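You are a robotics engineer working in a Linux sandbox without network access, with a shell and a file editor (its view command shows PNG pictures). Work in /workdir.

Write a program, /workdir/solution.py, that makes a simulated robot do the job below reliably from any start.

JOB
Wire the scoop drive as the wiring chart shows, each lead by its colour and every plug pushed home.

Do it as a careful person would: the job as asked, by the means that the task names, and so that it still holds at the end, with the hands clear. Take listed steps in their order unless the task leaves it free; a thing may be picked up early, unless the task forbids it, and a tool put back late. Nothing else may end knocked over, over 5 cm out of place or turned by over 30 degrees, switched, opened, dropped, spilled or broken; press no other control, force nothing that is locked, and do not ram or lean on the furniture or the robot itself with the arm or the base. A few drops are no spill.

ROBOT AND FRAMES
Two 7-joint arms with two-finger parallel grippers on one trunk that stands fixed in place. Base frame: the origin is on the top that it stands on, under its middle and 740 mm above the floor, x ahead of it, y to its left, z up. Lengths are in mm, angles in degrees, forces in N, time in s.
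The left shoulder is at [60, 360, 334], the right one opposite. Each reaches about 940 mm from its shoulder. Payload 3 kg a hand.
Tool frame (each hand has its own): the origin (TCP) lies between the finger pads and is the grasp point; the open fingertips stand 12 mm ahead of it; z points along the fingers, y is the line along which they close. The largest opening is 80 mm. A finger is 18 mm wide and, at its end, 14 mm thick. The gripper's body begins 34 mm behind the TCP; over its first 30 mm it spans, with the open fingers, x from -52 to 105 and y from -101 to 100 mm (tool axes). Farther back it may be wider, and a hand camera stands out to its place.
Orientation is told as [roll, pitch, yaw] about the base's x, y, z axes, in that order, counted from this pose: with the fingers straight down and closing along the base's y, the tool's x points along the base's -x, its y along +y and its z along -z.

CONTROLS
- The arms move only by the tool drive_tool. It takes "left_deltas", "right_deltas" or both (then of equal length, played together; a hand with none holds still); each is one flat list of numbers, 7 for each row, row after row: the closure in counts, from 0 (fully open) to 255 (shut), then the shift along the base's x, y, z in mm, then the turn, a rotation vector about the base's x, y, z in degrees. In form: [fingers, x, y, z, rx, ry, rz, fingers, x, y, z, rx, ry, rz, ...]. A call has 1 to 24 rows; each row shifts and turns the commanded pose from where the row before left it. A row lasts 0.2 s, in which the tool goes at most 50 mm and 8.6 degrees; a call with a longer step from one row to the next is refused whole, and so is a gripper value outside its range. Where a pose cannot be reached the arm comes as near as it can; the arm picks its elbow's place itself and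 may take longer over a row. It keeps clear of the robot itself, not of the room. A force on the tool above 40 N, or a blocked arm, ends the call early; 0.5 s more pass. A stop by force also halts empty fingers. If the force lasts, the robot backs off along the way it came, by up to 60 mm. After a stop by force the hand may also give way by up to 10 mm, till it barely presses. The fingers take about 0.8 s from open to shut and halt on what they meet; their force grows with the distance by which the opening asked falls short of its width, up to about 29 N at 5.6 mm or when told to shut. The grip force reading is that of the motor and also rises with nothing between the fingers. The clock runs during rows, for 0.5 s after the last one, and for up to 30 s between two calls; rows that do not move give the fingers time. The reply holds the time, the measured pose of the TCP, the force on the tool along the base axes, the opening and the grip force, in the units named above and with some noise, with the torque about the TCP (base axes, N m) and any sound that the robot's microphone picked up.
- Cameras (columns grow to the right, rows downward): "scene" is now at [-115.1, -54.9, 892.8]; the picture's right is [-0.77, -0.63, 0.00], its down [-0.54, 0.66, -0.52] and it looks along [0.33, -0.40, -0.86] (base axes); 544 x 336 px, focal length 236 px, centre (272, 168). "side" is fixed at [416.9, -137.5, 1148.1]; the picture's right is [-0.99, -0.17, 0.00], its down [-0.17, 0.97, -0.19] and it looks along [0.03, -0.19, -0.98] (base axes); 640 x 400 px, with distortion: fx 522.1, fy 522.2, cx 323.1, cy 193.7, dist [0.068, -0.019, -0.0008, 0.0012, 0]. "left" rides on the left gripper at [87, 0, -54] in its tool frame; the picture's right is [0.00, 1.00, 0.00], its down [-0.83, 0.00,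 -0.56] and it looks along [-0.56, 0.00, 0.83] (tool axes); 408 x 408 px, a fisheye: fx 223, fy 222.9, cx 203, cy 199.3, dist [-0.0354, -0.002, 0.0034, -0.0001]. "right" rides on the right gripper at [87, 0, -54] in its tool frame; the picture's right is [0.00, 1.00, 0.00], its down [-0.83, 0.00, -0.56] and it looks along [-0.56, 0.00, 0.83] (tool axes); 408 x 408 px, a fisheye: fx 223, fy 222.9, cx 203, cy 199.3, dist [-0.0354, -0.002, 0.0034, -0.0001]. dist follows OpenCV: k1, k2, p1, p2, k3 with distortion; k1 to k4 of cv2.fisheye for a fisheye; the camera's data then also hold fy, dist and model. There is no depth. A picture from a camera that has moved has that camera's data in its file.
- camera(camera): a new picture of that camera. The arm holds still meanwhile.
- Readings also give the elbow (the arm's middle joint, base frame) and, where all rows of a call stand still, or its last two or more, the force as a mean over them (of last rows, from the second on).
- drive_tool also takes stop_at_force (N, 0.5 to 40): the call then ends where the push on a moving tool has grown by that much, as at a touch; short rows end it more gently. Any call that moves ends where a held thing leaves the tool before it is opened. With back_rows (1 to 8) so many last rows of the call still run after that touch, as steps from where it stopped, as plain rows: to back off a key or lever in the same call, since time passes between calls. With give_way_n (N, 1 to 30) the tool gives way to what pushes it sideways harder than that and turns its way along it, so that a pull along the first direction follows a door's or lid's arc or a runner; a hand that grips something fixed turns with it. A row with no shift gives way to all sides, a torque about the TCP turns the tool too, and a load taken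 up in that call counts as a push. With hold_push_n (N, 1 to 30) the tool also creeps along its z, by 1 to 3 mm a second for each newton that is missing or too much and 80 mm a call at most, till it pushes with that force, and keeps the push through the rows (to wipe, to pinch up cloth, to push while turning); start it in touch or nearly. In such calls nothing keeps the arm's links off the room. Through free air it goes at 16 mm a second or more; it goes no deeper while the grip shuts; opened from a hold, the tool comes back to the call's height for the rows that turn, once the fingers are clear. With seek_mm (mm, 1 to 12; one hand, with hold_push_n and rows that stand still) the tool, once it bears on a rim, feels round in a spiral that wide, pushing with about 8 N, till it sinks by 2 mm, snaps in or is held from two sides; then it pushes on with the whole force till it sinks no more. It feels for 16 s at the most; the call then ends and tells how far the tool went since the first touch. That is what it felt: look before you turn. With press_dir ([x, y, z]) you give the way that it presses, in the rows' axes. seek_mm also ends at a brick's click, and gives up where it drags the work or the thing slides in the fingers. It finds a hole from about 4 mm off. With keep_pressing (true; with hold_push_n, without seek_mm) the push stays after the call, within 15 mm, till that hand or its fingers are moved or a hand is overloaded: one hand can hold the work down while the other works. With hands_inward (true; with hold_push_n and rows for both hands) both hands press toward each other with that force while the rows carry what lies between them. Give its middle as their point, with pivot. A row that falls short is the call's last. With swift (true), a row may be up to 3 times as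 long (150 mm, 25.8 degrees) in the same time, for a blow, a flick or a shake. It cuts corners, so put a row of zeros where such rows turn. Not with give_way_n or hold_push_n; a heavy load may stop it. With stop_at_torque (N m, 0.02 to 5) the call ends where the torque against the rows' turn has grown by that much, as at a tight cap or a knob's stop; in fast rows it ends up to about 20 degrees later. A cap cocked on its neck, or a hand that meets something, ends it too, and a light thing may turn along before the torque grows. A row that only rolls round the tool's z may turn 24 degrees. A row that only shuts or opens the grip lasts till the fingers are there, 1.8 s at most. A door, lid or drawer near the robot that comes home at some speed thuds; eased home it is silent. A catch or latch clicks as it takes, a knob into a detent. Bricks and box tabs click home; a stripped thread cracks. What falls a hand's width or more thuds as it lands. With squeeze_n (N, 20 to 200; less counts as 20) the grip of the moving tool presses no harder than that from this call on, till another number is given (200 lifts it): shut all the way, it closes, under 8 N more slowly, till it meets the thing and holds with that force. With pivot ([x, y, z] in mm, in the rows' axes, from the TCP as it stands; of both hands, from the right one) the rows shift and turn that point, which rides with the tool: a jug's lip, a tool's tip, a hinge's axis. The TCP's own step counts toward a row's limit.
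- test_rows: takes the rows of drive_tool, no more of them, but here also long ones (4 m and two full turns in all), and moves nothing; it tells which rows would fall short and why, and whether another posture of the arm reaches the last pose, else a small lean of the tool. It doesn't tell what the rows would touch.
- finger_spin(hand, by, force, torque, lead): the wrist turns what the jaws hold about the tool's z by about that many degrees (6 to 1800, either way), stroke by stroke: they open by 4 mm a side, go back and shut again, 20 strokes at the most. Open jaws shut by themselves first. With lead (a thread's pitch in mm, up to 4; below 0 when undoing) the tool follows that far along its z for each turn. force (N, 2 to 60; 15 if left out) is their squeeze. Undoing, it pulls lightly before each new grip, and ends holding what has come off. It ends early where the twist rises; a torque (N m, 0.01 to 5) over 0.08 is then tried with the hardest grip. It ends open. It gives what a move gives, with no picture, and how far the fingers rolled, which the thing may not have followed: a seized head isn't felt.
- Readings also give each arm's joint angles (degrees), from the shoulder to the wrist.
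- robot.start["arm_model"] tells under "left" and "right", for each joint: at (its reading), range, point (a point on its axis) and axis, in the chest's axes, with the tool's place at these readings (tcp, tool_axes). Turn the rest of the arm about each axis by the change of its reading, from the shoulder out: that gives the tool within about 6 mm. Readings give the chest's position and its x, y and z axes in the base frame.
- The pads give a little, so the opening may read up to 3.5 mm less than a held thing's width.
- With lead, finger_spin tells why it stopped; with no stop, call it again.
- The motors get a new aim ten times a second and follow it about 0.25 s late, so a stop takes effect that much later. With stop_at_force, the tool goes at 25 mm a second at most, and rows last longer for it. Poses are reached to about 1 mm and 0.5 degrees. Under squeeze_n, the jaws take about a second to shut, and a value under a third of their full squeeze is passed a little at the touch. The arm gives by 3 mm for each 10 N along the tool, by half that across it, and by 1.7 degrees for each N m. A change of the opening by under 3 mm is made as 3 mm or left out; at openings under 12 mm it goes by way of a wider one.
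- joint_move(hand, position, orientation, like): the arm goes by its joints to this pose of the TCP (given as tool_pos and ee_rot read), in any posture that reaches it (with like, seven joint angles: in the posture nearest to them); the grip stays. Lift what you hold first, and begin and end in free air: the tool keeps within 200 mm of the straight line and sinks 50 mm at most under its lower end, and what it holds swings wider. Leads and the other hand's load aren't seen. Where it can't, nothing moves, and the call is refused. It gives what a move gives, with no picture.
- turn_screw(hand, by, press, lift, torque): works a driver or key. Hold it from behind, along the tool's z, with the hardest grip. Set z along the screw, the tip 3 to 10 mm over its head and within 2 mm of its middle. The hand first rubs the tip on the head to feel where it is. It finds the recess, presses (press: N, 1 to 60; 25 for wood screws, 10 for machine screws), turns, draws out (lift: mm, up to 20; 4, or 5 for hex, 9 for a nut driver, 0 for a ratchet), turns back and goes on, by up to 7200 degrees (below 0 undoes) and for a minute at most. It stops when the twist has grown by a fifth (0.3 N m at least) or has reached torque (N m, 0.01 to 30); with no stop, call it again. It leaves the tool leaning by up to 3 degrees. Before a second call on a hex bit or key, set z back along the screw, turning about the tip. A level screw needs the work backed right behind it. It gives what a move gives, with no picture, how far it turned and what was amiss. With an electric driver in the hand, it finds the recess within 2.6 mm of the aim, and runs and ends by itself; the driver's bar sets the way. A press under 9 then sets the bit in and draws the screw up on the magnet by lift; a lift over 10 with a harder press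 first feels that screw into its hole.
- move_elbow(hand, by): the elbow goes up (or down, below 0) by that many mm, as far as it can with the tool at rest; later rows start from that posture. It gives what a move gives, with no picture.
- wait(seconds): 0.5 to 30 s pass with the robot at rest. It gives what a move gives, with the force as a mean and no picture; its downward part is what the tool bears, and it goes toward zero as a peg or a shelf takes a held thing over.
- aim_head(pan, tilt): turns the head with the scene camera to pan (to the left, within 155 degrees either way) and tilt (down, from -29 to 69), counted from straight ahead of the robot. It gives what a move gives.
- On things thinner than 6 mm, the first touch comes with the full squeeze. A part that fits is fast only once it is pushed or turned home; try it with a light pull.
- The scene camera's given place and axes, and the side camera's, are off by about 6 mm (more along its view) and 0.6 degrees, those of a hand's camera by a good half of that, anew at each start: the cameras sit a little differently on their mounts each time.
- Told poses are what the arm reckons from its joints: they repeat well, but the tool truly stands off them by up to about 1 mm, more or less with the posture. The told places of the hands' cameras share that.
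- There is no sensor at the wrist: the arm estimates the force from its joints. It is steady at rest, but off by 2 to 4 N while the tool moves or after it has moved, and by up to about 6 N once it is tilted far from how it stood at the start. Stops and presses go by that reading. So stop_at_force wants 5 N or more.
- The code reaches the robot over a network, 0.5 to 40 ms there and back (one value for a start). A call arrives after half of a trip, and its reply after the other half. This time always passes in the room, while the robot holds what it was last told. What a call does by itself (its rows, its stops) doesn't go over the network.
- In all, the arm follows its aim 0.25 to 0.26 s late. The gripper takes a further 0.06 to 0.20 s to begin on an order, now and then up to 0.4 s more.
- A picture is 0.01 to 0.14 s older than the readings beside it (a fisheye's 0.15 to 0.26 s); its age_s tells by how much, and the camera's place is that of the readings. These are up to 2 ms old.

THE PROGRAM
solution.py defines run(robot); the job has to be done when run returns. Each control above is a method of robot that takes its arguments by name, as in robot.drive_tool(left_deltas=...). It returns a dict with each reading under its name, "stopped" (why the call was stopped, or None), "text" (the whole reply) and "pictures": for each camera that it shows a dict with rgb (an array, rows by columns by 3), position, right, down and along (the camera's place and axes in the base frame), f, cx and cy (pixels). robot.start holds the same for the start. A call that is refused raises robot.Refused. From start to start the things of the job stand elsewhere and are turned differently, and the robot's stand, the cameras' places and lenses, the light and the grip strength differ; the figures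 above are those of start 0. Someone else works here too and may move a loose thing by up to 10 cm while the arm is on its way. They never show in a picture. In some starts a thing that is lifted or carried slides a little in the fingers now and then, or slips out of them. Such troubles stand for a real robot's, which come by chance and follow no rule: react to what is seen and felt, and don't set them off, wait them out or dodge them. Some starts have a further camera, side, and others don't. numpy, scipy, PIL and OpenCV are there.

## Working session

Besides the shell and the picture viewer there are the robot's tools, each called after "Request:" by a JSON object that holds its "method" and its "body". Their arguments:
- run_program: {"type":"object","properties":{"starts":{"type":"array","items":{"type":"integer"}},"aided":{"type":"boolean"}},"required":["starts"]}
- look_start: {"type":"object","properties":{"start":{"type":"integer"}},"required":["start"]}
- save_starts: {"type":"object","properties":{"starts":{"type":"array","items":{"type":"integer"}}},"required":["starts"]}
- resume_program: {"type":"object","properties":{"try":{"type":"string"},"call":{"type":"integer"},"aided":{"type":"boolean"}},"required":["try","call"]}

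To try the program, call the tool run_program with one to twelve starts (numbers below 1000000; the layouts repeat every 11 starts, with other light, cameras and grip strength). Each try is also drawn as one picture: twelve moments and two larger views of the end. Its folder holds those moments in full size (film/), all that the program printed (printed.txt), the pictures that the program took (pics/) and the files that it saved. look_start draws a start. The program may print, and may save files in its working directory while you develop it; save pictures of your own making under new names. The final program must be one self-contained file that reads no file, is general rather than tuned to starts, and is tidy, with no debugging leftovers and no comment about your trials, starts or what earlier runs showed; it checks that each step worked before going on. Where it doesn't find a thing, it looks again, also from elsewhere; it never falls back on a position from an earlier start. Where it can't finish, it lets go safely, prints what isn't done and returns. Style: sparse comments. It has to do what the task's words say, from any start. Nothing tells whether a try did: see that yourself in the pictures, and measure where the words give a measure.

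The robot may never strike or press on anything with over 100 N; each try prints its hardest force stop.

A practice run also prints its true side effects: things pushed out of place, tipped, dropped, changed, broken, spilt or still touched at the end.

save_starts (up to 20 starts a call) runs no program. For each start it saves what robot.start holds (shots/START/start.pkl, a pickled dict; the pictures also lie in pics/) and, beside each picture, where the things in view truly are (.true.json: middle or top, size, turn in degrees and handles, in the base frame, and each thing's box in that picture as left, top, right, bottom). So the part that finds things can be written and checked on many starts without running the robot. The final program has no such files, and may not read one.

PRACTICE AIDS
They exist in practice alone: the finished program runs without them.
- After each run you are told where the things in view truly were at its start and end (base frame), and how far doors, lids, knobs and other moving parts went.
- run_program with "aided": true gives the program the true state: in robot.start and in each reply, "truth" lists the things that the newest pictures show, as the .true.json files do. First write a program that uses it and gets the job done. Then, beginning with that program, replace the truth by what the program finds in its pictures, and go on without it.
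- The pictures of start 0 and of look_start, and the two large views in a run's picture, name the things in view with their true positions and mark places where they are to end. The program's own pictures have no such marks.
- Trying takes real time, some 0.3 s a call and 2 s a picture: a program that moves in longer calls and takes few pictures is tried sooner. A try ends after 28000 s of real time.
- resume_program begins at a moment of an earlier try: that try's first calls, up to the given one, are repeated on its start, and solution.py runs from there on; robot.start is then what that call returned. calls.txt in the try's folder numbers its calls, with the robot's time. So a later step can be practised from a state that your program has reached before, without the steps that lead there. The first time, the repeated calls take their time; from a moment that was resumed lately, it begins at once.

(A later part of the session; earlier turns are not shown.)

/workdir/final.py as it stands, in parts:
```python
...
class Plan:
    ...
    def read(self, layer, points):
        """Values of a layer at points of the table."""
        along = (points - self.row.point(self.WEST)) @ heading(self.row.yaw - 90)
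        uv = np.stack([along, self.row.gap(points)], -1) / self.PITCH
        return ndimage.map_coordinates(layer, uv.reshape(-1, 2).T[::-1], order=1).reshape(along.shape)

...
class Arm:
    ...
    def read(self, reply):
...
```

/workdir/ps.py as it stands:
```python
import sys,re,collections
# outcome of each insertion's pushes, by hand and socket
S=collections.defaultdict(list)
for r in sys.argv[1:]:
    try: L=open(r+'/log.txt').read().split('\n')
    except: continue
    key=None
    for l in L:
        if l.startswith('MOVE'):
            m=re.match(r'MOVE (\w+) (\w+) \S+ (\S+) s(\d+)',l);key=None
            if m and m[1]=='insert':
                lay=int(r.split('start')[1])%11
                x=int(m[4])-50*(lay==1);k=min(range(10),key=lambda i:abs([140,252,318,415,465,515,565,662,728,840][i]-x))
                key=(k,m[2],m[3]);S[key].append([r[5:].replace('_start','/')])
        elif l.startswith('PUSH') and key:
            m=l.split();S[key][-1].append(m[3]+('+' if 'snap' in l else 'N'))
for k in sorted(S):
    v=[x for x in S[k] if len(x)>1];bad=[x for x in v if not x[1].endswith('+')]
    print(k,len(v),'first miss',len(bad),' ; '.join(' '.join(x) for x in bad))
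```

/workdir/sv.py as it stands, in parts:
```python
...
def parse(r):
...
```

Request:
{"method": "run_program", "body": {"starts": [211,197,216,190,191,192,193,195,196,198,276,222]}}

```text
start 211: the program ran to its end; ended at 808 s after 439 calls; force stops 0; side effects: none; picture: runs/057_start211/film.png
truly, at the start (base frame, mm): red lead middle [285.0, -449.0, 4.0]; red plug middle [129.0, -461.0, 7.0], turned 92.0 degrees; red plug middle [443.0, -456.0, 7.0], turned -94.0 degrees; orange lead middle [300.0, -263.0, 3.0]; orange plug middle [144.0, -273.0, 7.0], turned 94.0 degrees; orange plug middle [456.0, -250.0, 7.0], turned -85.0 degrees; black lead middle [672.0, -296.0, 7.0]; black plug middle [493.0, -269.0, 6.0], turned 72.0 degrees; black plug middle [849.0, -274.0, 7.0], turned -76.0 degrees; green lead middle [578.0, -329.0, 5.0]; green plug middle [395.0, -336.0, 6.0], turned 86.0 degrees; green plug middle [762.0, -310.0, 6.0], turned -87.0 degrees; blue lead middle [532.0, -448.0, 3.0]; blue plug middle [305.0, -464.0, 7.0], turned 93.0 degrees; blue plug middle [760.0, -438.0, 7.0], turned -86.0 degrees; wiring chart middle [490.0, -16.0, 140.0], turned 0.0 degrees
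truly, at the end (base frame, mm): red lead middle [204.0, -297.0, 25.0]; red plug middle [140.0, -214.0, 35.0], turned 0.0 degrees; red plug middle [252.0, -214.0, 34.0], turned 0.0 degrees; orange lead middle [357.0, -298.0, 27.0]; orange plug middle [318.0, -215.0, 35.0], turned 0.0 degrees; orange plug middle [415.0, -214.0, 34.0], turned 0.0 degrees; black lead middle [572.0, -297.0, 19.0]; black plug middle [465.0, -213.0, 34.0], turned 0.0 degrees; black plug middle [662.0, -213.0, 34.0], turned 0.0 degrees; green lead middle [615.0, -299.0, 19.0]; green plug middle [515.0, -214.0, 34.0], turned 0.0 degrees; green plug middle [728.0, -214.0, 34.0], turned 0.0 degrees; blue lead middle [707.0, -313.0, 17.0]; blue plug middle [565.0, -212.0, 34.0], turned 0.0 degrees; blue plug middle [840.0, -212.0, 34.0], turned 0.0 degrees; wiring chart middle [490.0, -16.0, 140.0], turned 0.0 degrees
truly, parts that move: stapler arm turns from 0 (shut) to 9 (open) degrees: -0 at the start, -0 to -0 on the way, -0 at the end

start 197: the program ran to its end; ended at 667 s after 352 calls; force stops 0; side effects: none; picture: runs/057_start197/film.png
truly, at the start (base frame, mm): red lead middle [146.0, -203.0, 5.0]; red plug middle [-11.0, -181.0, 7.0], turned 85.0 degrees; red plug middle [301.0, -210.0, 7.0], turned -95.0 degrees; orange lead middle [282.0, -247.0, 3.0]; orange plug middle [135.0, -191.0, 7.0], turned 69.0 degrees; orange plug middle [429.0, -302.0, 7.0], turned -111.0 degrees; black lead middle [588.0, -251.0, 3.0]; black plug middle [405.0, -249.0, 6.0], turned 89.0 degrees; black plug middle [771.0, -253.0, 6.0], turned -91.0 degrees; green lead middle [723.0, -314.0, 3.0]; green plug middle [541.0, -354.0, 6.0], turned 103.0 degrees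; green plug middle [905.0, -273.0, 6.0], turned -77.0 degrees; blue lead middle [564.0, -390.0, 3.0]; blue plug middle [336.0, -368.0, 7.0], turned 84.0 degrees; blue plug middle [791.0, -413.0, 7.0], turned -96.0 degrees; wiring chart middle [495.0, 35.0, 140.0], turned 1.0 degrees
truly, at the end (base frame, mm): red lead middle [205.0, -247.0, 26.0]; red plug middle [140.0, -164.0, 34.0], turned 0.0 degrees; red plug middle [252.0, -164.0, 34.0], turned 0.0 degrees; orange lead middle [358.0, -248.0, 24.0]; orange plug middle [318.0, -164.0, 34.0], turned 0.0 degrees; orange plug middle [415.0, -164.0, 33.0], turned 0.0 degrees; black lead middle [569.0, -249.0, 18.0]; black plug middle [465.0, -163.0, 34.0], turned 0.0 degrees; black plug middle [662.0, -163.0, 34.0], turned 0.0 degrees; green lead middle [616.0, -249.0, 21.0]; green plug middle [515.0, -164.0, 34.0], turned 0.0 degrees; green plug middle [728.0, -164.0, 34.0], turned 0.0 degrees; blue lead middle [707.0, -263.0, 17.0]; blue plug middle [565.0, -162.0, 34.0], turned 0.0 degrees; blue plug middle [840.0, -162.0, 34.0], turned 0.0 degrees; wiring chart middle [495.0, 35.0, 140.0], turned 1.0 degrees
truly, parts that move: stapler arm turns from 0 (shut) to 9 (open) degrees: -0 at the start, -0 to -0 on the way, -0 at the end

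start 216: the program ran to its end; ended at 855 s after 440 calls; force stops 0; side effects: none; picture: runs/057_start216/film.png
truly, at the start (base frame, mm): red lead middle [355.0, -390.0, 5.0]; red plug middle [199.0, -375.0, 7.0], turned 82.0 degrees; red plug middle [510.0, -418.0, 7.0], turned -98.0 degrees; orange lead middle [341.0, -207.0, 3.0]; orange plug middle [185.0, -192.0, 7.0], turned 85.0 degrees; orange plug middle [497.0, -222.0, 7.0], turned -95.0 degrees; black lead middle [624.0, -271.0, 3.0]; black plug middle [441.0, -259.0, 6.0], turned 86.0 degrees; black plug middle [806.0, -284.0, 6.0], turned -94.0 degrees; green lead middle [657.0, -191.0, 3.0]; green plug middle [471.0, -187.0, 6.0], turned 89.0 degrees; green plug middle [844.0, -195.0, 6.0], turned -91.0 degrees; blue lead middle [494.0, -401.0, 3.0]; blue plug middle [266.0, -386.0, 7.0], turned 86.0 degrees; blue plug middle [722.0, -415.0, 7.0], turned -94.0 degrees; wiring chart middle [490.0, 34.0, 140.0], turned 0.0 degrees
truly, at the end (base frame, mm): red lead middle [209.0, -248.0, 26.0]; red plug middle [140.0, -164.0, 34.0], turned 0.0 degrees; red plug middle [252.0, -164.0, 34.0], turned 0.0 degrees; orange lead middle [357.0, -248.0, 25.0]; orange plug middle [318.0, -164.0, 34.0], turned 0.0 degrees; orange plug middle [415.0, -164.0, 34.0], turned 0.0 degrees; black lead middle [569.0, -249.0, 18.0]; black plug middle [465.0, -163.0, 34.0], turned 0.0 degrees; black plug middle [662.0, -163.0, 34.0], turned 0.0 degrees; green lead middle [616.0, -249.0, 20.0]; green plug middle [515.0, -164.0, 34.0], turned 0.0 degrees; green plug middle [728.0, -164.0, 34.0], turned 0.0 degrees; blue lead middle [707.0, -263.0, 17.0]; blue plug middle [565.0, -162.0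, 34.0], turned 0.0 degrees; blue plug middle [840.0, -162.0, 34.0], turned 0.0 degrees; wiring chart middle [490.0, 34.0, 140.0], turned 0.0 degrees
truly, parts that move: stapler arm turns from 0 (shut) to 9 (open) degrees: -0 at the start, -0 to -0 on the way, -0 at the end

start 190: the program ran to its end; ended at 596 s after 319 calls; force stops 0; side effects: none; picture: runs/057_start190/film.png
truly, at the start (base frame, mm): red lead middle [149.0, -214.0, 5.0]; red plug middle [-9.0, -205.0, 7.0], turned 88.0 degrees; red plug middle [305.0, -214.0, 7.0], turned -92.0 degrees; orange lead middle [276.0, -245.0, 3.0]; orange plug middle [127.0, -197.0, 7.0], turned 72.0 degrees; orange plug middle [425.0, -294.0, 7.0], turned -108.0 degrees; black lead middle [739.0, -240.0, 3.0]; black plug middle [556.0, -257.0, 6.0], turned 92.0 degrees; black plug middle [918.0, -205.0, 6.0], turned -77.0 degrees; green lead middle [601.0, -279.0, 3.0]; green plug middle [420.0, -231.0, 6.0], turned 75.0 degrees; green plug middle [781.0, -328.0, 6.0], turned -105.0 degrees; blue lead middle [429.0, -367.0, 3.0]; blue plug middle [201.0, -371.0, 7.0], turned 91.0 degrees; blue plug middle [658.0, -362.0, 7.0], turned -89.0 degrees; wiring chart middle [518.0, 38.0, 140.0], turned 0.0 degrees
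truly, at the end (base frame, mm): red lead middle [205.0, -247.0, 28.0]; red plug middle [140.0, -164.0, 34.0], turned 0.0 degrees; red plug middle [252.0, -164.0, 35.0], turned -1.0 degrees; orange lead middle [357.0, -247.0, 24.0]; orange plug middle [318.0, -164.0, 34.0], turned 0.0 degrees; orange plug middle [415.0, -164.0, 33.0], turned 0.0 degrees; black lead middle [569.0, -249.0, 18.0]; black plug middle [465.0, -163.0, 34.0], turned 0.0 degrees; black plug middle [662.0, -163.0, 34.0], turned 0.0 degrees; green lead middle [616.0, -249.0, 20.0]; green plug middle [515.0, -164.0, 34.0], turned 1.0 degrees; green plug middle [728.0, -164.0, 34.0], turned 0.0 degrees; blue lead middle [707.0, -263.0, 17.0]; blue plug middle [565.0, -162.0, 34.0], turned 0.0 degrees; blue plug middle [840.0, -162.0, 34.0], turned 0.0 degrees; wiring chart middle [518.0, 38.0, 140.0], turned 0.0 degrees
truly, parts that move: stapler arm turns from 0 (shut) to 9 (open) degrees: -0 at the start, -0 to -0 on the way, -0 at the end

start 191: the program ran to its end; ended at 794 s after 424 calls; force stops 0; side effects: none; picture: runs/057_start191/film.png
truly, at the start (base frame, mm): red lead middle [155.0, -218.0, 3.0]; red plug middle [-1.0, -204.0, 7.0], turned 85.0 degrees; red plug middle [311.0, -232.0, 7.0], turned -95.0 degrees; orange lead middle [295.0, -206.0, 3.0]; orange plug middle [140.0, -182.0, 7.0], turned 81.0 degrees; orange plug middle [450.0, -229.0, 7.0], turned -99.0 degrees; black lead middle [706.0, -210.0, 3.0]; black plug middle [524.0, -214.0, 6.0], turned 91.0 degrees; black plug middle [889.0, -206.0, 6.0], turned -89.0 degrees; green lead middle [645.0, -357.0, 4.0]; green plug middle [463.0, -321.0, 6.0], turned 80.0 degrees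; green plug middle [825.0, -402.0, 6.0], turned -105.0 degrees; blue lead middle [444.0, -360.0, 3.0]; blue plug middle [219.0, -398.0, 7.0], turned 101.0 degrees; blue plug middle [663.0, -304.0, 7.0], turned -74.0 degrees; wiring chart middle [490.0, 34.0, 140.0], turned 0.0 degrees
truly, at the end (base frame, mm): red lead middle [206.0, -247.0, 27.0]; red plug middle [140.0, -164.0, 34.0], turned 0.0 degrees; red plug middle [252.0, -164.0, 34.0], turned 0.0 degrees; orange lead middle [358.0, -248.0, 24.0]; orange plug middle [318.0, -164.0, 34.0], turned 0.0 degrees; orange plug middle [415.0, -164.0, 34.0], turned 0.0 degrees; black lead middle [569.0, -249.0, 19.0]; black plug middle [465.0, -163.0, 34.0], turned 0.0 degrees; black plug middle [662.0, -163.0, 34.0], turned 0.0 degrees; green lead middle [616.0, -250.0, 22.0]; green plug middle [515.0, -165.0, 35.0], turned 1.0 degrees; green plug middle [728.0, -164.0, 34.0], turned 0.0 degrees; blue lead middle [707.0, -263.0, 17.0]; blue plug middle [565.0, -162.0, 34.0], turned 0.0 degrees; blue plug middle [840.0, -162.0, 34.0], turned 0.0 degrees; wiring chart middle [490.0, 34.0, 140.0], turned 0.0 degrees
truly, parts that move: stapler arm turns from 0 (shut) to 9 (open) degrees: -0 at the start, -0 to -0 on the way, -0 at the end

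start 192: the program ran to its end; ended at 639 s after 341 calls; force stops 0; side effects: none; picture: runs/057_start192/film.png
truly, at the start (base frame, mm): red lead middle [317.0, -265.0, 3.0]; red plug middle [166.0, -308.0, 7.0], turned 106.0 degrees; red plug middle [468.0, -223.0, 7.0], turned -74.0 degrees; orange lead middle [262.0, -187.0, 3.0]; orange plug middle [106.0, -193.0, 7.0], turned 92.0 degrees; orange plug middle [419.0, -181.0, 7.0], turned -88.0 degrees; black lead middle [627.0, -354.0, 3.0]; black plug middle [444.0, -347.0, 6.0], turned 88.0 degrees; black plug middle [810.0, -363.0, 6.0], turned -93.0 degrees; green lead middle [742.0, -323.0, 4.0]; green plug middle [563.0, -372.0, 6.0], turned 105.0 degrees; green plug middle [922.0, -275.0, 6.0], turned -75.0 degrees; blue lead middle [421.0, -386.0, 3.0]; blue plug middle [193.0, -393.0, 7.0], turned 92.0 degrees; blue plug middle [649.0, -379.0, 7.0], turned -88.0 degrees; wiring chart middle [490.0, 34.0, 140.0], turned 0.0 degrees
truly, at the end (base frame, mm): red lead middle [206.0, -247.0, 25.0]; red plug middle [140.0, -164.0, 34.0], turned 0.0 degrees; red plug middle [252.0, -164.0, 34.0], turned 0.0 degrees; orange lead middle [360.0, -248.0, 24.0]; orange plug middle [318.0, -164.0, 34.0], turned 0.0 degrees; orange plug middle [415.0, -164.0, 35.0], turned 0.0 degrees; black lead middle [569.0, -249.0, 19.0]; black plug middle [465.0, -163.0, 34.0], turned 0.0 degrees; black plug middle [662.0, -163.0, 34.0], turned 0.0 degrees; green lead middle [615.0, -249.0, 21.0]; green plug middle [515.0, -164.0, 35.0], turned 0.0 degrees; green plug middle [728.0, -164.0, 34.0], turned 0.0 degrees; blue lead middle [707.0, -263.0, 17.0]; blue plug middle [565.0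, -162.0, 34.0], turned 0.0 degrees; blue plug middle [840.0, -162.0, 34.0], turned 0.0 degrees; wiring chart middle [490.0, 34.0, 140.0], turned 0.0 degrees
truly, parts that move: stapler arm turns from 0 (shut) to 9 (open) degrees: -0 at the start, -0 to -0 on the way, -0 at the end

start 193: the program ran to its end; ended at 788 s after 401 calls; force stops 0; side effects: none; picture: runs/057_start193/film.png
truly, at the start (base frame, mm): red lead middle [337.0, -374.0, 3.0]; red plug middle [181.0, -389.0, 7.0], turned 96.0 degrees; red plug middle [493.0, -358.0, 7.0], turned -84.0 degrees; orange lead middle [297.0, -218.0, 3.0]; orange plug middle [145.0, -254.0, 7.0], turned 103.0 degrees; orange plug middle [450.0, -182.0, 7.0], turned -77.0 degrees; black lead middle [743.0, -238.0, 3.0]; black plug middle [562.0, -264.0, 6.0], turned 98.0 degrees; black plug middle [924.0, -213.0, 6.0], turned -82.0 degrees; green lead middle [678.0, -307.0, 3.0]; green plug middle [492.0, -307.0, 6.0], turned 90.0 degrees; green plug middle [865.0, -307.0, 6.0], turned -90.0 degrees; blue lead middle [538.0, -409.0, 3.0]; blue plug middle [310.0, -400.0, 7.0], turned 88.0 degrees; blue plug middle [766.0, -418.0, 7.0], turned -92.0 degrees; wiring chart middle [490.0, 34.0, 140.0], turned 0.0 degrees
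truly, at the end (base frame, mm): red lead middle [206.0, -247.0, 25.0]; red plug middle [140.0, -164.0, 34.0], turned 0.0 degrees; red plug middle [252.0, -164.0, 34.0], turned 0.0 degrees; orange lead middle [356.0, -248.0, 23.0]; orange plug middle [318.0, -164.0, 34.0], turned 0.0 degrees; orange plug middle [415.0, -164.0, 34.0], turned 0.0 degrees; black lead middle [569.0, -249.0, 19.0]; black plug middle [465.0, -163.0, 34.0], turned 0.0 degrees; black plug middle [662.0, -163.0, 34.0], turned 0.0 degrees; green lead middle [616.0, -250.0, 22.0]; green plug middle [515.0, -164.0, 34.0], turned 0.0 degrees; green plug middle [728.0, -164.0, 34.0], turned 0.0 degrees; blue lead middle [707.0, -263.0, 18.0]; blue plug middle [565.0, -162.0, 34.0], turned 0.0 degrees; blue plug middle [840.0, -162.0, 34.0], turned 0.0 degrees; wiring chart middle [490.0, 34.0, 140.0], turned 0.0 degrees
truly, parts that move: stapler arm turns from 0 (shut) to 9 (open) degrees: -0 at the start, -0 to -0 on the way, -0 at the end

start 195: the program ran to its end; ended at 1020 s after 565 calls; force stops 0; side effects: none; picture: runs/057_start195/film.png
truly, at the start (base frame, mm): red lead middle [167.0, -197.0, 3.0]; red plug middle [9.0, -203.0, 7.0], turned 92.0 degrees; red plug middle [324.0, -197.0, 7.0], turned -93.0 degrees; orange lead middle [241.0, -249.0, 4.0]; orange plug middle [106.0, -181.0, 11.0], turned 52.0 degrees; orange plug middle [395.0, -260.0, 7.0], turned -81.0 degrees; black lead middle [702.0, -258.0, 3.0]; black plug middle [519.0, -259.0, 6.0], turned 90.0 degrees; black plug middle [885.0, -258.0, 6.0], turned -90.0 degrees; green lead middle [636.0, -361.0, 3.0]; green plug middle [452.0, -332.0, 6.0], turned 81.0 degrees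; green plug middle [821.0, -389.0, 6.0], turned -99.0 degrees; blue lead middle [473.0, -371.0, 3.0]; blue plug middle [245.0, -355.0, 7.0], turned 86.0 degrees; blue plug middle [701.0, -387.0, 7.0], turned -94.0 degrees; wiring chart middle [490.0, 34.0, 140.0], turned 0.0 degrees
truly, at the end (base frame, mm): red lead middle [206.0, -247.0, 25.0]; red plug middle [140.0, -164.0, 34.0], turned 0.0 degrees; red plug middle [252.0, -164.0, 34.0], turned 0.0 degrees; orange lead middle [359.0, -248.0, 23.0]; orange plug middle [318.0, -164.0, 34.0], turned 0.0 degrees; orange plug middle [415.0, -164.0, 34.0], turned 0.0 degrees; black lead middle [568.0, -249.0, 16.0]; black plug middle [465.0, -163.0, 34.0], turned 0.0 degrees; black plug middle [662.0, -163.0, 34.0], turned 0.0 degrees; green lead middle [615.0, -249.0, 20.0]; green plug middle [515.0, -164.0, 34.0], turned 0.0 degrees; green plug middle [728.0, -164.0, 34.0], turned 0.0 degrees; blue lead middle [711.0, -258.0, 18.0]; blue plug middle [565.0, -162.0, 34.0], turned 0.0 degrees; blue plug middle [840.0, -162.0, 34.0], turned 0.0 degrees; wiring chart middle [490.0, 34.0, 140.0], turned 0.0 degrees
truly, parts that move: stapler arm turns from 0 (shut) to 9 (open) degrees: -0 at the start, -0 to -0 on the way, -0 at the end

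start 196: the program ran to its end; ended at 568 s after 317 calls; force stops 0; side effects: none; picture: runs/057_start196/film.png
truly, at the start (base frame, mm): red lead middle [184.0, -250.0, 3.0]; red plug middle [32.0, -212.0, 7.0], turned 76.0 degrees; red plug middle [336.0, -289.0, 7.0], turned -104.0 degrees; orange lead middle [277.0, -238.0, 3.0]; orange plug middle [122.0, -215.0, 7.0], turned 82.0 degrees; orange plug middle [432.0, -260.0, 7.0], turned -98.0 degrees; black lead middle [630.0, -272.0, 3.0]; black plug middle [451.0, -312.0, 6.0], turned 103.0 degrees; black plug middle [808.0, -231.0, 6.0], turned -77.0 degrees; green lead middle [743.0, -297.0, 3.0]; green plug middle [557.0, -305.0, 6.0], turned 92.0 degrees; green plug middle [930.0, -290.0, 6.0], turned -88.0 degrees; blue lead middle [564.0, -387.0, 3.0]; blue plug middle [336.0, -406.0, 7.0], turned 95.0 degrees; blue plug middle [792.0, -369.0, 7.0], turned -85.0 degrees; wiring chart middle [490.0, 34.0, 140.0], turned 0.0 degrees
truly, at the end (base frame, mm): red lead middle [206.0, -247.0, 25.0]; red plug middle [140.0, -164.0, 34.0], turned 0.0 degrees; red plug middle [252.0, -164.0, 34.0], turned 0.0 degrees; orange lead middle [357.0, -248.0, 25.0]; orange plug middle [318.0, -164.0, 34.0], turned 0.0 degrees; orange plug middle [415.0, -164.0, 34.0], turned 0.0 degrees; black lead middle [569.0, -249.0, 18.0]; black plug middle [465.0, -163.0, 34.0], turned 0.0 degrees; black plug middle [662.0, -163.0, 34.0], turned 0.0 degrees; green lead middle [616.0, -249.0, 21.0]; green plug middle [515.0, -164.0, 34.0], turned 0.0 degrees; green plug middle [728.0, -164.0, 34.0], turned 0.0 degrees; blue lead middle [707.0, -263.0, 17.0]; blue plug middle [565.0,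 -162.0, 34.0], turned 0.0 degrees; blue plug middle [840.0, -162.0, 34.0], turned 0.0 degrees; wiring chart middle [490.0, 34.0, 140.0], turned 0.0 degrees
truly, parts that move: stapler arm turns from 0 (shut) to 9 (open) degrees: -0 at the start, -0 to -0 on the way, -0 at the end

start 198: the program ran to its end; ended at 613 s after 328 calls; force stops 0; side effects: none; picture: runs/057_start198/film.png
truly, at the start (base frame, mm): red lead middle [143.0, -237.0, 4.0]; red plug middle [-13.0, -255.0, 7.0], turned 99.0 degrees; red plug middle [297.0, -208.0, 7.0], turned -81.0 degrees; orange lead middle [240.0, -240.0, 3.0]; orange plug middle [85.0, -225.0, 7.0], turned 84.0 degrees; orange plug middle [397.0, -256.0, 7.0], turned -96.0 degrees; black lead middle [650.0, -241.0, 3.0]; black plug middle [472.0, -196.0, 6.0], turned 76.0 degrees; black plug middle [827.0, -286.0, 6.0], turned -104.0 degrees; green lead middle [729.0, -311.0, 3.0]; green plug middle [543.0, -320.0, 6.0], turned 93.0 degrees; green plug middle [916.0, -301.0, 6.0], turned -87.0 degrees; blue lead middle [459.0, -407.0, 3.0]; blue plug middle [231.0, -396.0, 7.0], turned 87.0 degrees; blue plug middle [687.0, -418.0, 7.0], turned -93.0 degrees; wiring chart middle [496.0, 33.0, 140.0], turned 0.0 degrees
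truly, at the end (base frame, mm): red lead middle [204.0, -247.0, 27.0]; red plug middle [140.0, -164.0, 34.0], turned 0.0 degrees; red plug middle [252.0, -164.0, 34.0], turned 0.0 degrees; orange lead middle [357.0, -248.0, 24.0]; orange plug middle [318.0, -164.0, 34.0], turned 0.0 degrees; orange plug middle [415.0, -164.0, 34.0], turned 0.0 degrees; black lead middle [568.0, -249.0, 18.0]; black plug middle [465.0, -163.0, 34.0], turned -1.0 degrees; black plug middle [662.0, -163.0, 34.0], turned 0.0 degrees; green lead middle [616.0, -249.0, 20.0]; green plug middle [515.0, -164.0, 34.0], turned 0.0 degrees; green plug middle [728.0, -164.0, 34.0], turned 0.0 degrees; blue lead middle [707.0, -263.0, 17.0]; blue plug middle [565.0, -162.0, 34.0], turned 0.0 degrees; blue plug middle [840.0, -162.0, 34.0], turned 0.0 degrees; wiring chart middle [496.0, 33.0, 140.0], turned 0.0 degrees
truly, parts that move: stapler arm turns from 0 (shut) to 9 (open) degrees: -0 at the start, -0 to -0 on the way, -0 at the end

start 276: the program ran to its end; ended at 781 s after 405 calls; force stops 0; side effects: none; picture: runs/057_start276/film.png
truly, at the start (base frame, mm): red lead middle [356.0, -360.0, 3.0]; red plug middle [207.0, -410.0, 7.0], turned 109.0 degrees; red plug middle [504.0, -310.0, 7.0], turned -71.0 degrees; orange lead middle [450.0, -243.0, 3.0]; orange plug middle [297.0, -274.0, 7.0], turned 102.0 degrees; orange plug middle [604.0, -211.0, 7.0], turned -78.0 degrees; black lead middle [670.0, -196.0, 3.0]; black plug middle [488.0, -212.0, 6.0], turned 95.0 degrees; black plug middle [852.0, -181.0, 6.0], turned -85.0 degrees; green lead middle [725.0, -285.0, 3.0]; green plug middle [541.0, -259.0, 6.0], turned 82.0 degrees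; green plug middle [910.0, -310.0, 6.0], turned -98.0 degrees; blue lead middle [602.0, -378.0, 3.0]; blue plug middle [375.0, -398.0, 7.0], turned 95.0 degrees; blue plug middle [830.0, -359.0, 7.0], turned -85.0 degrees; wiring chart middle [512.0, 37.0, 140.0], turned 1.0 degrees
truly, at the end (base frame, mm): red lead middle [256.0, -247.0, 27.0]; red plug middle [190.0, -164.0, 34.0], turned 0.0 degrees; red plug middle [302.0, -164.0, 34.0], turned 0.0 degrees; orange lead middle [407.0, -248.0, 24.0]; orange plug middle [368.0, -164.0, 34.0], turned 0.0 degrees; orange plug middle [465.0, -164.0, 34.0], turned 0.0 degrees; black lead middle [619.0, -249.0, 18.0]; black plug middle [515.0, -163.0, 34.0], turned 0.0 degrees; black plug middle [712.0, -163.0, 34.0], turned 0.0 degrees; green lead middle [666.0, -250.0, 21.0]; green plug middle [565.0, -165.0, 35.0], turned 0.0 degrees; green plug middle [778.0, -165.0, 34.0], turned 0.0 degrees; blue lead middle [756.0, -263.0, 17.0]; blue plug middle [615.0, -162.0, 34.0], turned 0.0 degrees; blue plug middle [890.0, -163.0, 34.0], turned -1.0 degrees; wiring chart middle [512.0, 37.0, 140.0], turned 1.0 degrees
truly, parts that move: stapler arm turns from 0 (shut) to 9 (open) degrees: -0 at the start, -0 to -0 on the way, -0 at the end

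start 222: the program ran to its end; ended at 692 s after 372 calls; force stops 1, the hardest at 40 N; side effects: none; picture: runs/057_start222/film.png
truly, at the start (base frame, mm): red lead middle [285.0, -449.0, 4.0]; red plug middle [128.0, -461.0, 7.0], turned 92.0 degrees; red plug middle [443.0, -456.0, 7.0], turned -94.0 degrees; orange lead middle [300.0, -263.0, 3.0]; orange plug middle [144.0, -273.0, 7.0], turned 94.0 degrees; orange plug middle [456.0, -250.0, 7.0], turned -85.0 degrees; black lead middle [672.0, -296.0, 7.0]; black plug middle [493.0, -269.0, 6.0], turned 72.0 degrees; black plug middle [849.0, -274.0, 7.0], turned -76.0 degrees; green lead middle [578.0, -329.0, 5.0]; green plug middle [394.0, -336.0, 6.0], turned 86.0 degrees; green plug middle [761.0, -310.0, 6.0], turned -87.0 degrees; blue lead middle [531.0, -448.0, 3.0]; blue plug middle [304.0, -464.0, 7.0], turned 93.0 degrees; blue plug middle [759.0, -438.0, 7.0], turned -87.0 degrees; wiring chart middle [490.0, -16.0, 140.0], turned 0.0 degrees
truly, at the end (base frame, mm): red lead middle [205.0, -297.0, 22.0]; red plug middle [141.0, -214.0, 34.0], turned 2.0 degrees; red plug middle [252.0, -214.0, 35.0], turned 0.0 degrees; orange lead middle [357.0, -298.0, 26.0]; orange plug middle [318.0, -214.0, 34.0], turned 0.0 degrees; orange plug middle [415.0, -215.0, 35.0], turned 0.0 degrees; black lead middle [569.0, -299.0, 18.0]; black plug middle [465.0, -213.0, 34.0], turned 0.0 degrees; black plug middle [662.0, -213.0, 34.0], turned 0.0 degrees; green lead middle [613.0, -298.0, 17.0]; green plug middle [515.0, -215.0, 34.0], turned -1.0 degrees; green plug middle [728.0, -215.0, 33.0], turned 0.0 degrees; blue lead middle [707.0, -313.0, 17.0]; blue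 plug middle [565.0, -212.0, 34.0], turned 0.0 degrees; blue plug middle [840.0, -212.0, 34.0], turned 0.0 degrees; wiring chart middle [490.0, -16.0, 140.0], turned 0.0 degrees
truly, parts that move: stapler arm turns from 0 (shut) to 9 (open) degrees: -0 at the start, -0 to -0 on the way, -0 at the end
```

```bash
cd /workdir; grep "SETBACK\|RESEAT\|REGRIP\|INSPECT True" runs/057_*/log.txt | sed 's/runs.057_start//; s/.log.txt//' | cut -c1-130; python ps.py runs/057_* | grep -v "miss 0"; grep -h -A12 REGRIP runs/057_*/log.txt | grep -E "PUSH|SETBACK" | cut -c1-60; ./lg.sh runs/057_start195; grep -h "passed its limit" runs/057_start222/log.txt | cut -c1-150
```

```text
191:SETBACK the fingers did not close on the plug [ 729.2 -173.3   42.6] 0.0 [ -5.  50.  21.  94.   1.  36. -82.]
193:SETBACK something is in the fingers' way [ 350.  -331.5   33.9] 0.0 [  13.   10.   -5.  164.   40.   19. -120.]
193:SETBACK the arm fell short [ 299.9 -314.7   58.2] 19.8 [  90.   -7.  -89.  174.  -25.   20. -163.]
193:SETBACK the arm fell short [ 299.5 -315.    60.7] 19.8 [  86.   -9.  -86.  174.  -29.   22. -160.]
193:SETBACK something is in the fingers' way [ 350.  -331.3   34.1] 0.0 [  22.   11.  -12.  164.   44.   20. -123.]
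195:SETBACK the arm fell short [ 729.2 -183.3   45. ] 16.2 [ -5.  50.  21.  93.  -6.  38. -76.]
195:INSPECT True [('red', 1, 0), ('red', 1, 0), ('ora', 0, -100), ('ora', 0, -100), ('bla', 1, 1), ('bla', 1, 0), ('gre', 1, 1), (
195:RESEAT black 465.0 0.6499999999999719
195:RESEAT green 515.0 1.150000000000004
195:SETBACK the fingers did not close on the plug [ 577.5 -275.6   25.3] 0.0 [   4.   32.    4.  122.    3.   36. -163.]
195:SETBACK the fingers did not close on the plug [ 568.1 -276.9   17.8] 14.7 [ 15.  31.  -4. 138.   4.  -1.   7.]
211:SETBACK the plug slipped out [ 728.2 -318.8   74.7] 0.0 [  0.  38.   3. 109.  -3.  22.  -3.]
211:SETBACK the fingers did not close on the plug [ 729.4 -220.7   41.8] 0.0 [-12.  50.  24.  96.  -3.  36. -84.]
211:SETBACK something is in the fingers' way [ 749.2 -215.6   35.7] 9.9 [-11.  53.  22.  90.  14.  39. -98.]
216:SETBACK the arm fell short [ 307.6 -332.2   42.3] 20.1 [ 121.   -9. -126.  172.  -25.   16. -151.]
(2, 'orange', 'right') 12 first miss 1 057/195 4.5N 4.8+
(8, 'green', 'right') 15 first miss 3 057/191 5.5N 4.7N ; 057/195 1.3N 5.6N 0.7N 0.8+ 1.6N 1.7+ ; 057/211 3.2N
(9, 'blue', 'right') 12 first miss 1 057/276 4.5N 1.9+
== runs/057_start195
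rake red (323,47,0) s252 via (323,144,0) v-47
relocate red (296,139,-36) rightR s252 via (720,192,350) v-14 |c 0.51 L13.2
relocate orange (488,230,-59) s415 via (876,168,-6) v-43 |c 0.74 L9.2
insert red (416,129,167) leftR s140 via (416,129,167) v49 -> (365,142,5) |c 0.70 L2.9 |p3.1+
rake red (379,154,-3) s252 via (379,132,0) v2
insert red (377,127,3) leftR s252 via (377,127,3) v-6 |c 0.63 L32.4 |p2.3+
relocate orange (875,169,-7) s415 via (876,204,-12) v-5 |c 0.73 L3.2
relocate orange (875,205,-13) s415 via (876,168,-6) v-4 |c 0.73 L1.8
relocate orange (876,168,-5) s415 via (876,204,-12) v-2 |c 0.75 L1.5
relocate orange (875,204,-13) s415 via (876,168,-6) v-0 |c 0.73 L1.5
relocate orange (875,169,-6) s415 via (876,204,-12) v0 |c 0.73 L2.3
relocate black (567,104,-139) rightR s465 via (408,240,196) v-11 |c 0.82 L4.1
insert black (408,241,-162) s465 via (348,216,193) v28 -> (690,137,7) |c 0.87 L5.0 |p2.2+
insert black (725,135,28) s662 via (725,135,28) v29 |c 0.89 L2.5 |p-0.8+
insert green (338,140,179) s515 via (444,240,179) v1 -> (742,218,-15) |c 0.73 L3.2 |p2.3+
insert green (782,221,-13) s729 via (782,221,-13) v29 |c 0.73 L2.2 |p1.3 NO |p5.6 NO
SETBACK the arm fell short [729.2 -183.3 45. ] 16.2 [-5. 50. 21. 93. -6. 38. -76.]
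INSPECT True [1:0 1:0 0:-100 0:-100 1:1 1:0 1:1 0:-100 0:-100 0:-100]
RESEAT black 465.0 0.6499999999999719 |p0.7 NO |p0.8+
RESEAT green 515.0 1.150000000000004 |p1.6 NO |p1.7+
INSPECT False [1:-1 1:0 0:-100 0:-100 1:0 1:0 1:1 0:-100 0:-100 0:-100]
insert green (804,144,7) s729 via (804,144,7) v31 |c 0.74 L8.0 |p-0.9+
insert blue (699,238,0) s840 via (699,238,0) v29 -> (477,189,170) |c 0.75 L2.5 |p0.6+
insert blue (495,237,-172) s565 via (495,237,188) v29 |c 0.73 L2.6 |p2.5+
relocate orange (878,205,-16) s415 via (876,168,-9) v-26 |c 0.75 L1.6
insert orange (570,123,164) s318 via (408,204,164) v66 -> (541,161,-1) |c 0.72 L24.1
SETBACK the fingers did not close on the plug [577.5 -275.6 25.3] 0.0 [4. 32. 4. 122. 3. 36. -163.]
INSPECT False [1:-1 1:0 0:-100 0:-100 1:0 1:0 1:1 1:0 1:0 1:0]
insert orange (566,121,163) s318 via (396,204,163) v36 -> (541,161,-1) |c 0.65 L23.8 |p4.5 NO |p4.8+
insert orange (573,126,1) s415 via (573,126,1) v-4 |c 0.69 L24.4
SETBACK the fingers did not close on the plug [568.1 -276.9 17.8] 14.7 [15. 31. -4. 138. 4. -1. 7.]
INSPECT False [1:-1 1:0 1:0 0:-101 1:0 1:0 1:1 1:0 1:0 1:1]
relocate orange (569,125,-3) rightC s415 via (540,168,-3) v42 |c 0.95 L21.1
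insert orange (539,170,-3) s415 via (539,170,-3) v50 |c 0.73 L0.5 |p3.1+
INSPECT False [1:-1 1:0 1:2 1:0 1:1 1:-1 1:1 1:0 1:0 1:0]
END [] t=1020 
right 8 {'hold_push_n': 21.0, 'press_dir': [-0.0, -0.0, -1.0], 'squeeze_n': 20.0} [ 494.7 -429.3   13.7] [0.2, -12.2, -172.8] 15.5 [0.0, -0.8, 1.5] [ 
```

```bash
cd /workdir; sed -n 420,600p final.py; grep -n "#" final.py | grep -v "# ---" | cut -c1-170
```

```text
def fit_plug(views, colour, pose, freedoms=ON_TABLE, steps=(1.5, 0.6, 0.25)):
    """Move the plug, within the given twists, till its outline shows the most contrast."""
    pictures = []
    for view in views:
        rgb, free = blur(view.rgb, 0.6), view.free(1)
        others = tints(rgb / np.median(rgb[free > 0], 0))
        own = 1 - sum(others[name] for name in HUES if name != colour).clip(0, 1)
        pictures.append((view, rgb + 6.0, free, own))
    for step in steps:
        twists = step * np.array(list(product(range(-4, 5), repeat=len(freedoms))), float) @ freedoms
        turns = Rotation.from_rotvec(twists[:, 3:], degrees=True).as_matrix()
        total, count = 0.0, 0.0
        for view, rgb, free, own in pictures:
            points, normals = outline(view, colour, pose)
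            uv = view.project(pose.place(points @ turns.transpose(0, 2, 1) + twists[:, None, :3]))
            reach = normals * max(1.0, step * view.focal[0] / np.linalg.norm(pose.pos - view.place))
            inside, outside = sample(rgb, uv - reach), sample(rgb, uv + reach)
            contrast = (2 * (inside - outside) / (inside + outside)) @ np.array(CONTRASTS[colour])
            seen = sample(free, uv[None, len(uv) // 2], cv2.BORDER_CONSTANT)
            total = total + (np.tanh(contrast / 0.45) * sample(own, uv - 2 * reach) * seen).sum(1)
            count += seen.sum()
        best = np.argmax(total)
        pose = pose @ Pose(twists[best, :3], turns[best])
    return Plug(colour, pose, total[best] / max(count, 25.0))


def ground_ratio(rgb, weight, reach):
    """Each pixel over the colour of the plain ground near it; reach is in pixels."""
    small_rgb, small_weight = (cv2.resize(a, None, fx=0.25, fy=0.25, interpolation=cv2.INTER_AREA)
                               for a in (rgb + 1, weight))
    ground = np.median(small_rgb[small_weight >= 0.5 * small_weight.max()], 0)
    for least in (0.45, 0.7, 0.85):
        ratio = small_rgb / ground
        plain = small_weight * ramp(ratio.mean(2), least - 0.1, least) * (np.ptp(ratio, axis=2) < 0.2) + 1e-5
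        ground = blur(plain[..., None] * small_rgb, reach / 4) / blur(plain, reach / 4)[..., None]
    return rgb / cv2.resize(ground, rgb.shape[1::-1])


def fit_cable(view, colour, pose):
    """The pose moved sideways and turned till it lies on the cable; from above it, height does not matter."""
    tint = tints(ground_ratio(view.rgb, view.free(), 30))[colour] * view.free()
    stencil = box(np.arange(-14.0, 15.0, 4.0), (0, -1.5, 1.5, -6, 6), [0])
    poses = [pose @ Pose(np.array([0.0, aside, 0.0]), frame(bend))
             for aside in np.arange(-16.0, 17.0) for bend in np.arange(-24.0, 25.0, 6.0)]
    shades = sample(tint, view.project([p.place(stencil) for p in poses]))
    scores = shades @ np.tile([0.4, 0.3, 0.3, -0.5, -0.5], 8) / 8
    return Plug(colour, poses[np.argmax(scores)], scores.max())


class Plan:
    """Map of the leads' colours on the table in front of the modules."""
    PITCH, WEST, HEIGHT = 1.5, -70.0, 5.0

    def __init__(self, views, row):
        self.views, self.row = views, row
        xs, gaps = np.arange(self.WEST, 1050.0, self.PITCH), np.arange(0.0, row.depth, self.PITCH)
        self.points = row.point(xs[None], gaps[:, None], self.HEIGHT)
        layers, weights = [], []
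        for view in views:
            uv = view.project(self.points)
            ranges = np.linalg.norm(self.points - view.place, axis=2)
            free = sample(view.free(), uv, cv2.BORDER_CONSTANT) * (gaps > 3)[:, None]
            free *= ranges < min(4.0 * view.place[2], 560.0)
            found = tints(ground_ratio(sample(view.rgb, uv), free, 22))
            layers.append(np.array([found[name] for name in COLOURS]))
            weights.append(free * (560.0 / ranges) ** 8)
        total = np.sum(weights, 0)
        mixed = sum(layer * weight for layer, weight in zip(layers, weights)) / (total + 1e-3)
        self.tint = dict(zip(COLOURS, mixed.astype(np.float32)))
        bodies = {name: ramp(blur(tint, 3.0 / self.PITCH), 0.7, 0.9) * (gaps > 14.0)[:, None]
                  for name, tint in self.tint.items()}
        self.obstacles = {name: sum(bodies.values()) - bodies[name] for name in COLOURS}
        cables = sum(self.tint.values())
        self.litter = {name: blur(cables - self.tint[name] + 2.0 * self.obstacles[name], 11.0 / self.PITCH)
                       for name in COLOURS}

    def read(self, layer, points):
        """Values of a layer at points of the table."""
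        along = (points - self.row.point(self.WEST)) @ heading(self.row.yaw - 90)
        uv = np.stack([along, self.row.gap(points)], -1) / self.PITCH
        return ndimage.map_coordinates(layer, uv.reshape(-1, 2).T[::-1], order=1).reshape(along.shape)

    def add_nose(self, plug):
        """Noses are too thin or pale to show on the map, yet a fingertip can wedge between two pins."""
        width, _, nose = PLUG_SIZES[plug.colour]
        ahead, aside, _ = np.moveaxis(plug.pose.inverse().place(self.points), 2, 0)
        patch = (ahead > BODY_HALF) & (ahead < BODY_HALF + nose + 5.0) & (abs(aside) < width / 2 - 1.0)
        for colour in set(COLOURS) - {plug.colour}:
            self.obstacles[colour][patch] = 1.0

    def best_outline(self, colour, centre):
        """The pose near the centre at which a body, bare on three sides, trails a cable."""
        half = PLUG_SIZES[colour][0] / 2
        parts = ((box(np.linspace(-10, 10, 5), np.linspace(2 - half, half - 2, 4), [0]), 1.0),
                 (box(np.linspace(-12, 12, 5), (-half - 5, half + 5), [0]), -0.7),
                 (box((20, 25), (-4, 0, 4), [0]), -0.5),
                 (box((-18, -22, -26, -30), [0], [0]), 0.4),
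                 (box((-22, -27), (-9, 9), [0]), -0.3))
        yaws = np.arange(0.0, 360.0, 10.0)
        spots = centre + box(*[np.arange(-8.0, 8.1, 2.0)] * 2, [0])
        axes = np.array([frame(yaw).T for yaw in yaws])
        score = sum(weight * self.read(self.tint[colour], spots[:, None, None] + points @ axes).mean(2)
                    for points, weight in parts)
        i, j = np.unravel_index(np.argmax(score), score.shape)
        return Plug(colour, lying(colour, spots[i], yaws[j]), score[i, j])

    def cable(self, plug, back):
        """How plainly the plug's cable shows that far behind it, and the bearing from there to the plug."""
        bends = np.arange(-36.0, 37.0, 2.0)
        tint = self.read(self.tint[plug.colour], plug.pos - back * heading(plug.yaw + bends))
        return tint.max(), plug.yaw + bends[np.argmax(tint - 0.002 * np.abs(bends))]

    def tail(self, plug):
        return np.mean([self.cable(plug, back)[0] for back in (24.0, 32.0, 40.0, 48.0)])

    def lies_over(self, colour, plug):
        """Whether the lead of that colour lies across the plug or the first stretch of its cable."""
        line = lying(plug.colour, plug.pos, self.cable(plug, 45.0)[1])
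        points = line.place(box(np.arange(-56.0, 11.0, 2.0), (-12, -3, 0, 3, 12), [0])).reshape(-1, 5, 3)
        over, own = self.read(self.tint[colour], points), self.read(self.tint[plug.colour], points)
        return over.max(0).min() > 0.5 and (over[:, 2] - own[:, 1:4].max(1)).max() > 0.2

    def crosses(self, colour, plug):
        """Whether the lead of that colour shows on both sides of the plug's body."""
        beside = PLUG_SIZES[plug.colour][0] / 2 + np.array([5.0, 9.0])
        sides = [plug.pose.place(box(np.arange(-24.0, 27.0, 2.0), side * beside, [0])) for side in (-1, 1)]
        return self.read(self.tint[colour], np.array(sides)).max(1).min() > 0.5

    def overhangs(self, colour):
        """Whether the lead of that colour shows at the table's very edge."""
        return self.tint[colour][-9:-5].min(0).max() > 0.8

    def strands(self, colour):
        """Points at which the lead's bare cable shows plainly, and its bearing there."""
        tint, yaws = self.tint[colour], np.arange(0.0, 180.0, 10.0)
        points = self.points[blur(tint, 1.0) > 0.5][::3]
        stencil = box(np.arange(-15.0, 16.0, 5.0), (0, -7, 7), [0]) @ np.array([frame(yaw).T for yaw in yaws])
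        score = self.read(tint, points[:, None, None] + stencil) @ np.tile([1.0, -1.0, -1.0], 7) / 7
        plain = score.max(1) > 0.6
        return points[plain], yaws[score.argmax(1)[plain]]

    def plugs(self, colour, most=2):
        """The loose plugs of one colour, the surest first."""
        tint = self.tint[colour]
        blob = blur(tint, 4.0 / self.PITCH) - blur(tint, 14.0 / self.PITCH)
        peaks = np.argwhere((blob == ndimage.maximum_filter(blob, 13)) & (blob > 0.3))
        peaks = sorted(map(tuple, peaks), key=lambda peak: -blob[peak])[:8]
        found = []
        for rough in sorted((self.best_outline(colour, self.points[p]) for p in peaks), key=lambda p: -p.score):
            views = [v for v in self.views if v.shows(rough.pos)]
            if rough.score < 0.8 or not views or any(np.linalg.norm(rough.pos - p.pos) < 14 for p in found):
                continue
            view = min(views, key=lambda v: np.linalg.norm(v.place - rough.pos))
            plug = max((fit_plug([view], colour, lying(colour, rough.pos, rough.yaw + flip), steps=(1.3, 0.4))
                        for flip in (0, 180)), key=lambda p: p.score + 0.6 * self.tail(p))
            if plug.score > 0.5:
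                found.append(Plug(colour, plug.pose, plug.score + rough.score))
        return sorted(found, key=lambda p: -p.score)[:most]


# ---------------------------------------------------------------- arms

SHOULDERS = {"left": np.array([60.0, 360.0, 0.0]), "right": np.array([60.0, -360.0, 0.0])}
# The wrist turns this far either way from a yaw that leads the arm's own bearing.
YAW_LEAD, YAW_RANGE = {"left": -45.0, "right": 45.0}, 164.0
MOST_SWING = {"left": 10.0, "right": 20.0}


def sounds(reply):
    return re.findall(r"\w+", " ".join(re.findall(r"heard:(.*)", reply.get("text", ""))))


class Arm:
    def __init__(self, robot, name):
        self.robot, self.name = robot, name
        self.mount = np.zeros(6)
        self.closure = 0.0
        self.heard = set()
        self.read(robot.start)

    def read(self, reply):
364:# Width and height of a plug's body and the length of its nose.
368:# Weights of red, green and blue in the contrast of a plug with what is round it.
583:# The wrist turns this far either way from a yaw that leads the arm's own bearing.
694:# From the middle of one plug to that of the other, and the slack that bows a lead before it pushes.
697:# A lead that is plugged in at one end swings about a point before the socket, less what its bend takes.
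699:# Outline of the gripper's body: ahead of the fingers (away from the camera) and to their left.
705:# Nearer to the modules than this, the gripper's body finds no room to take a plug.
729:# At full stretch the left forearm sinks to the height of the chart.
1087:# The round neck behind the body can be held with the hand rolled, which lengthens the reach.
1091:# A plug that rests in a socket's mouth sags, and a push tips the hand, by these angles.
1093:ARM_GIVE = 0.2  # mm per newton
1235:                socket.filled = False  # the far socket can only be served from this one
1429:            self.release()  # carried back, the lead would bow out over the table's edge
1567:                move.value += 120.0  # a plug that lies on its side rolls back as it hangs from its cable
```

```bash
cd /workdir; ./tidy.sh; wc -l final.py solution.py; cp solution.py old/solution_debug_057.py; cp final.py solution.py; python -c "import ast;ast.parse(open('solution.py').read())"; grep -n "LOG\|open(\|truth\|imwrite\|save" solution.py | head -20
```

```text
unused def relocate
unused def rake
1639 lines; long: [] []
  1638 final.py
  1685 solution.py
  3323 total
```

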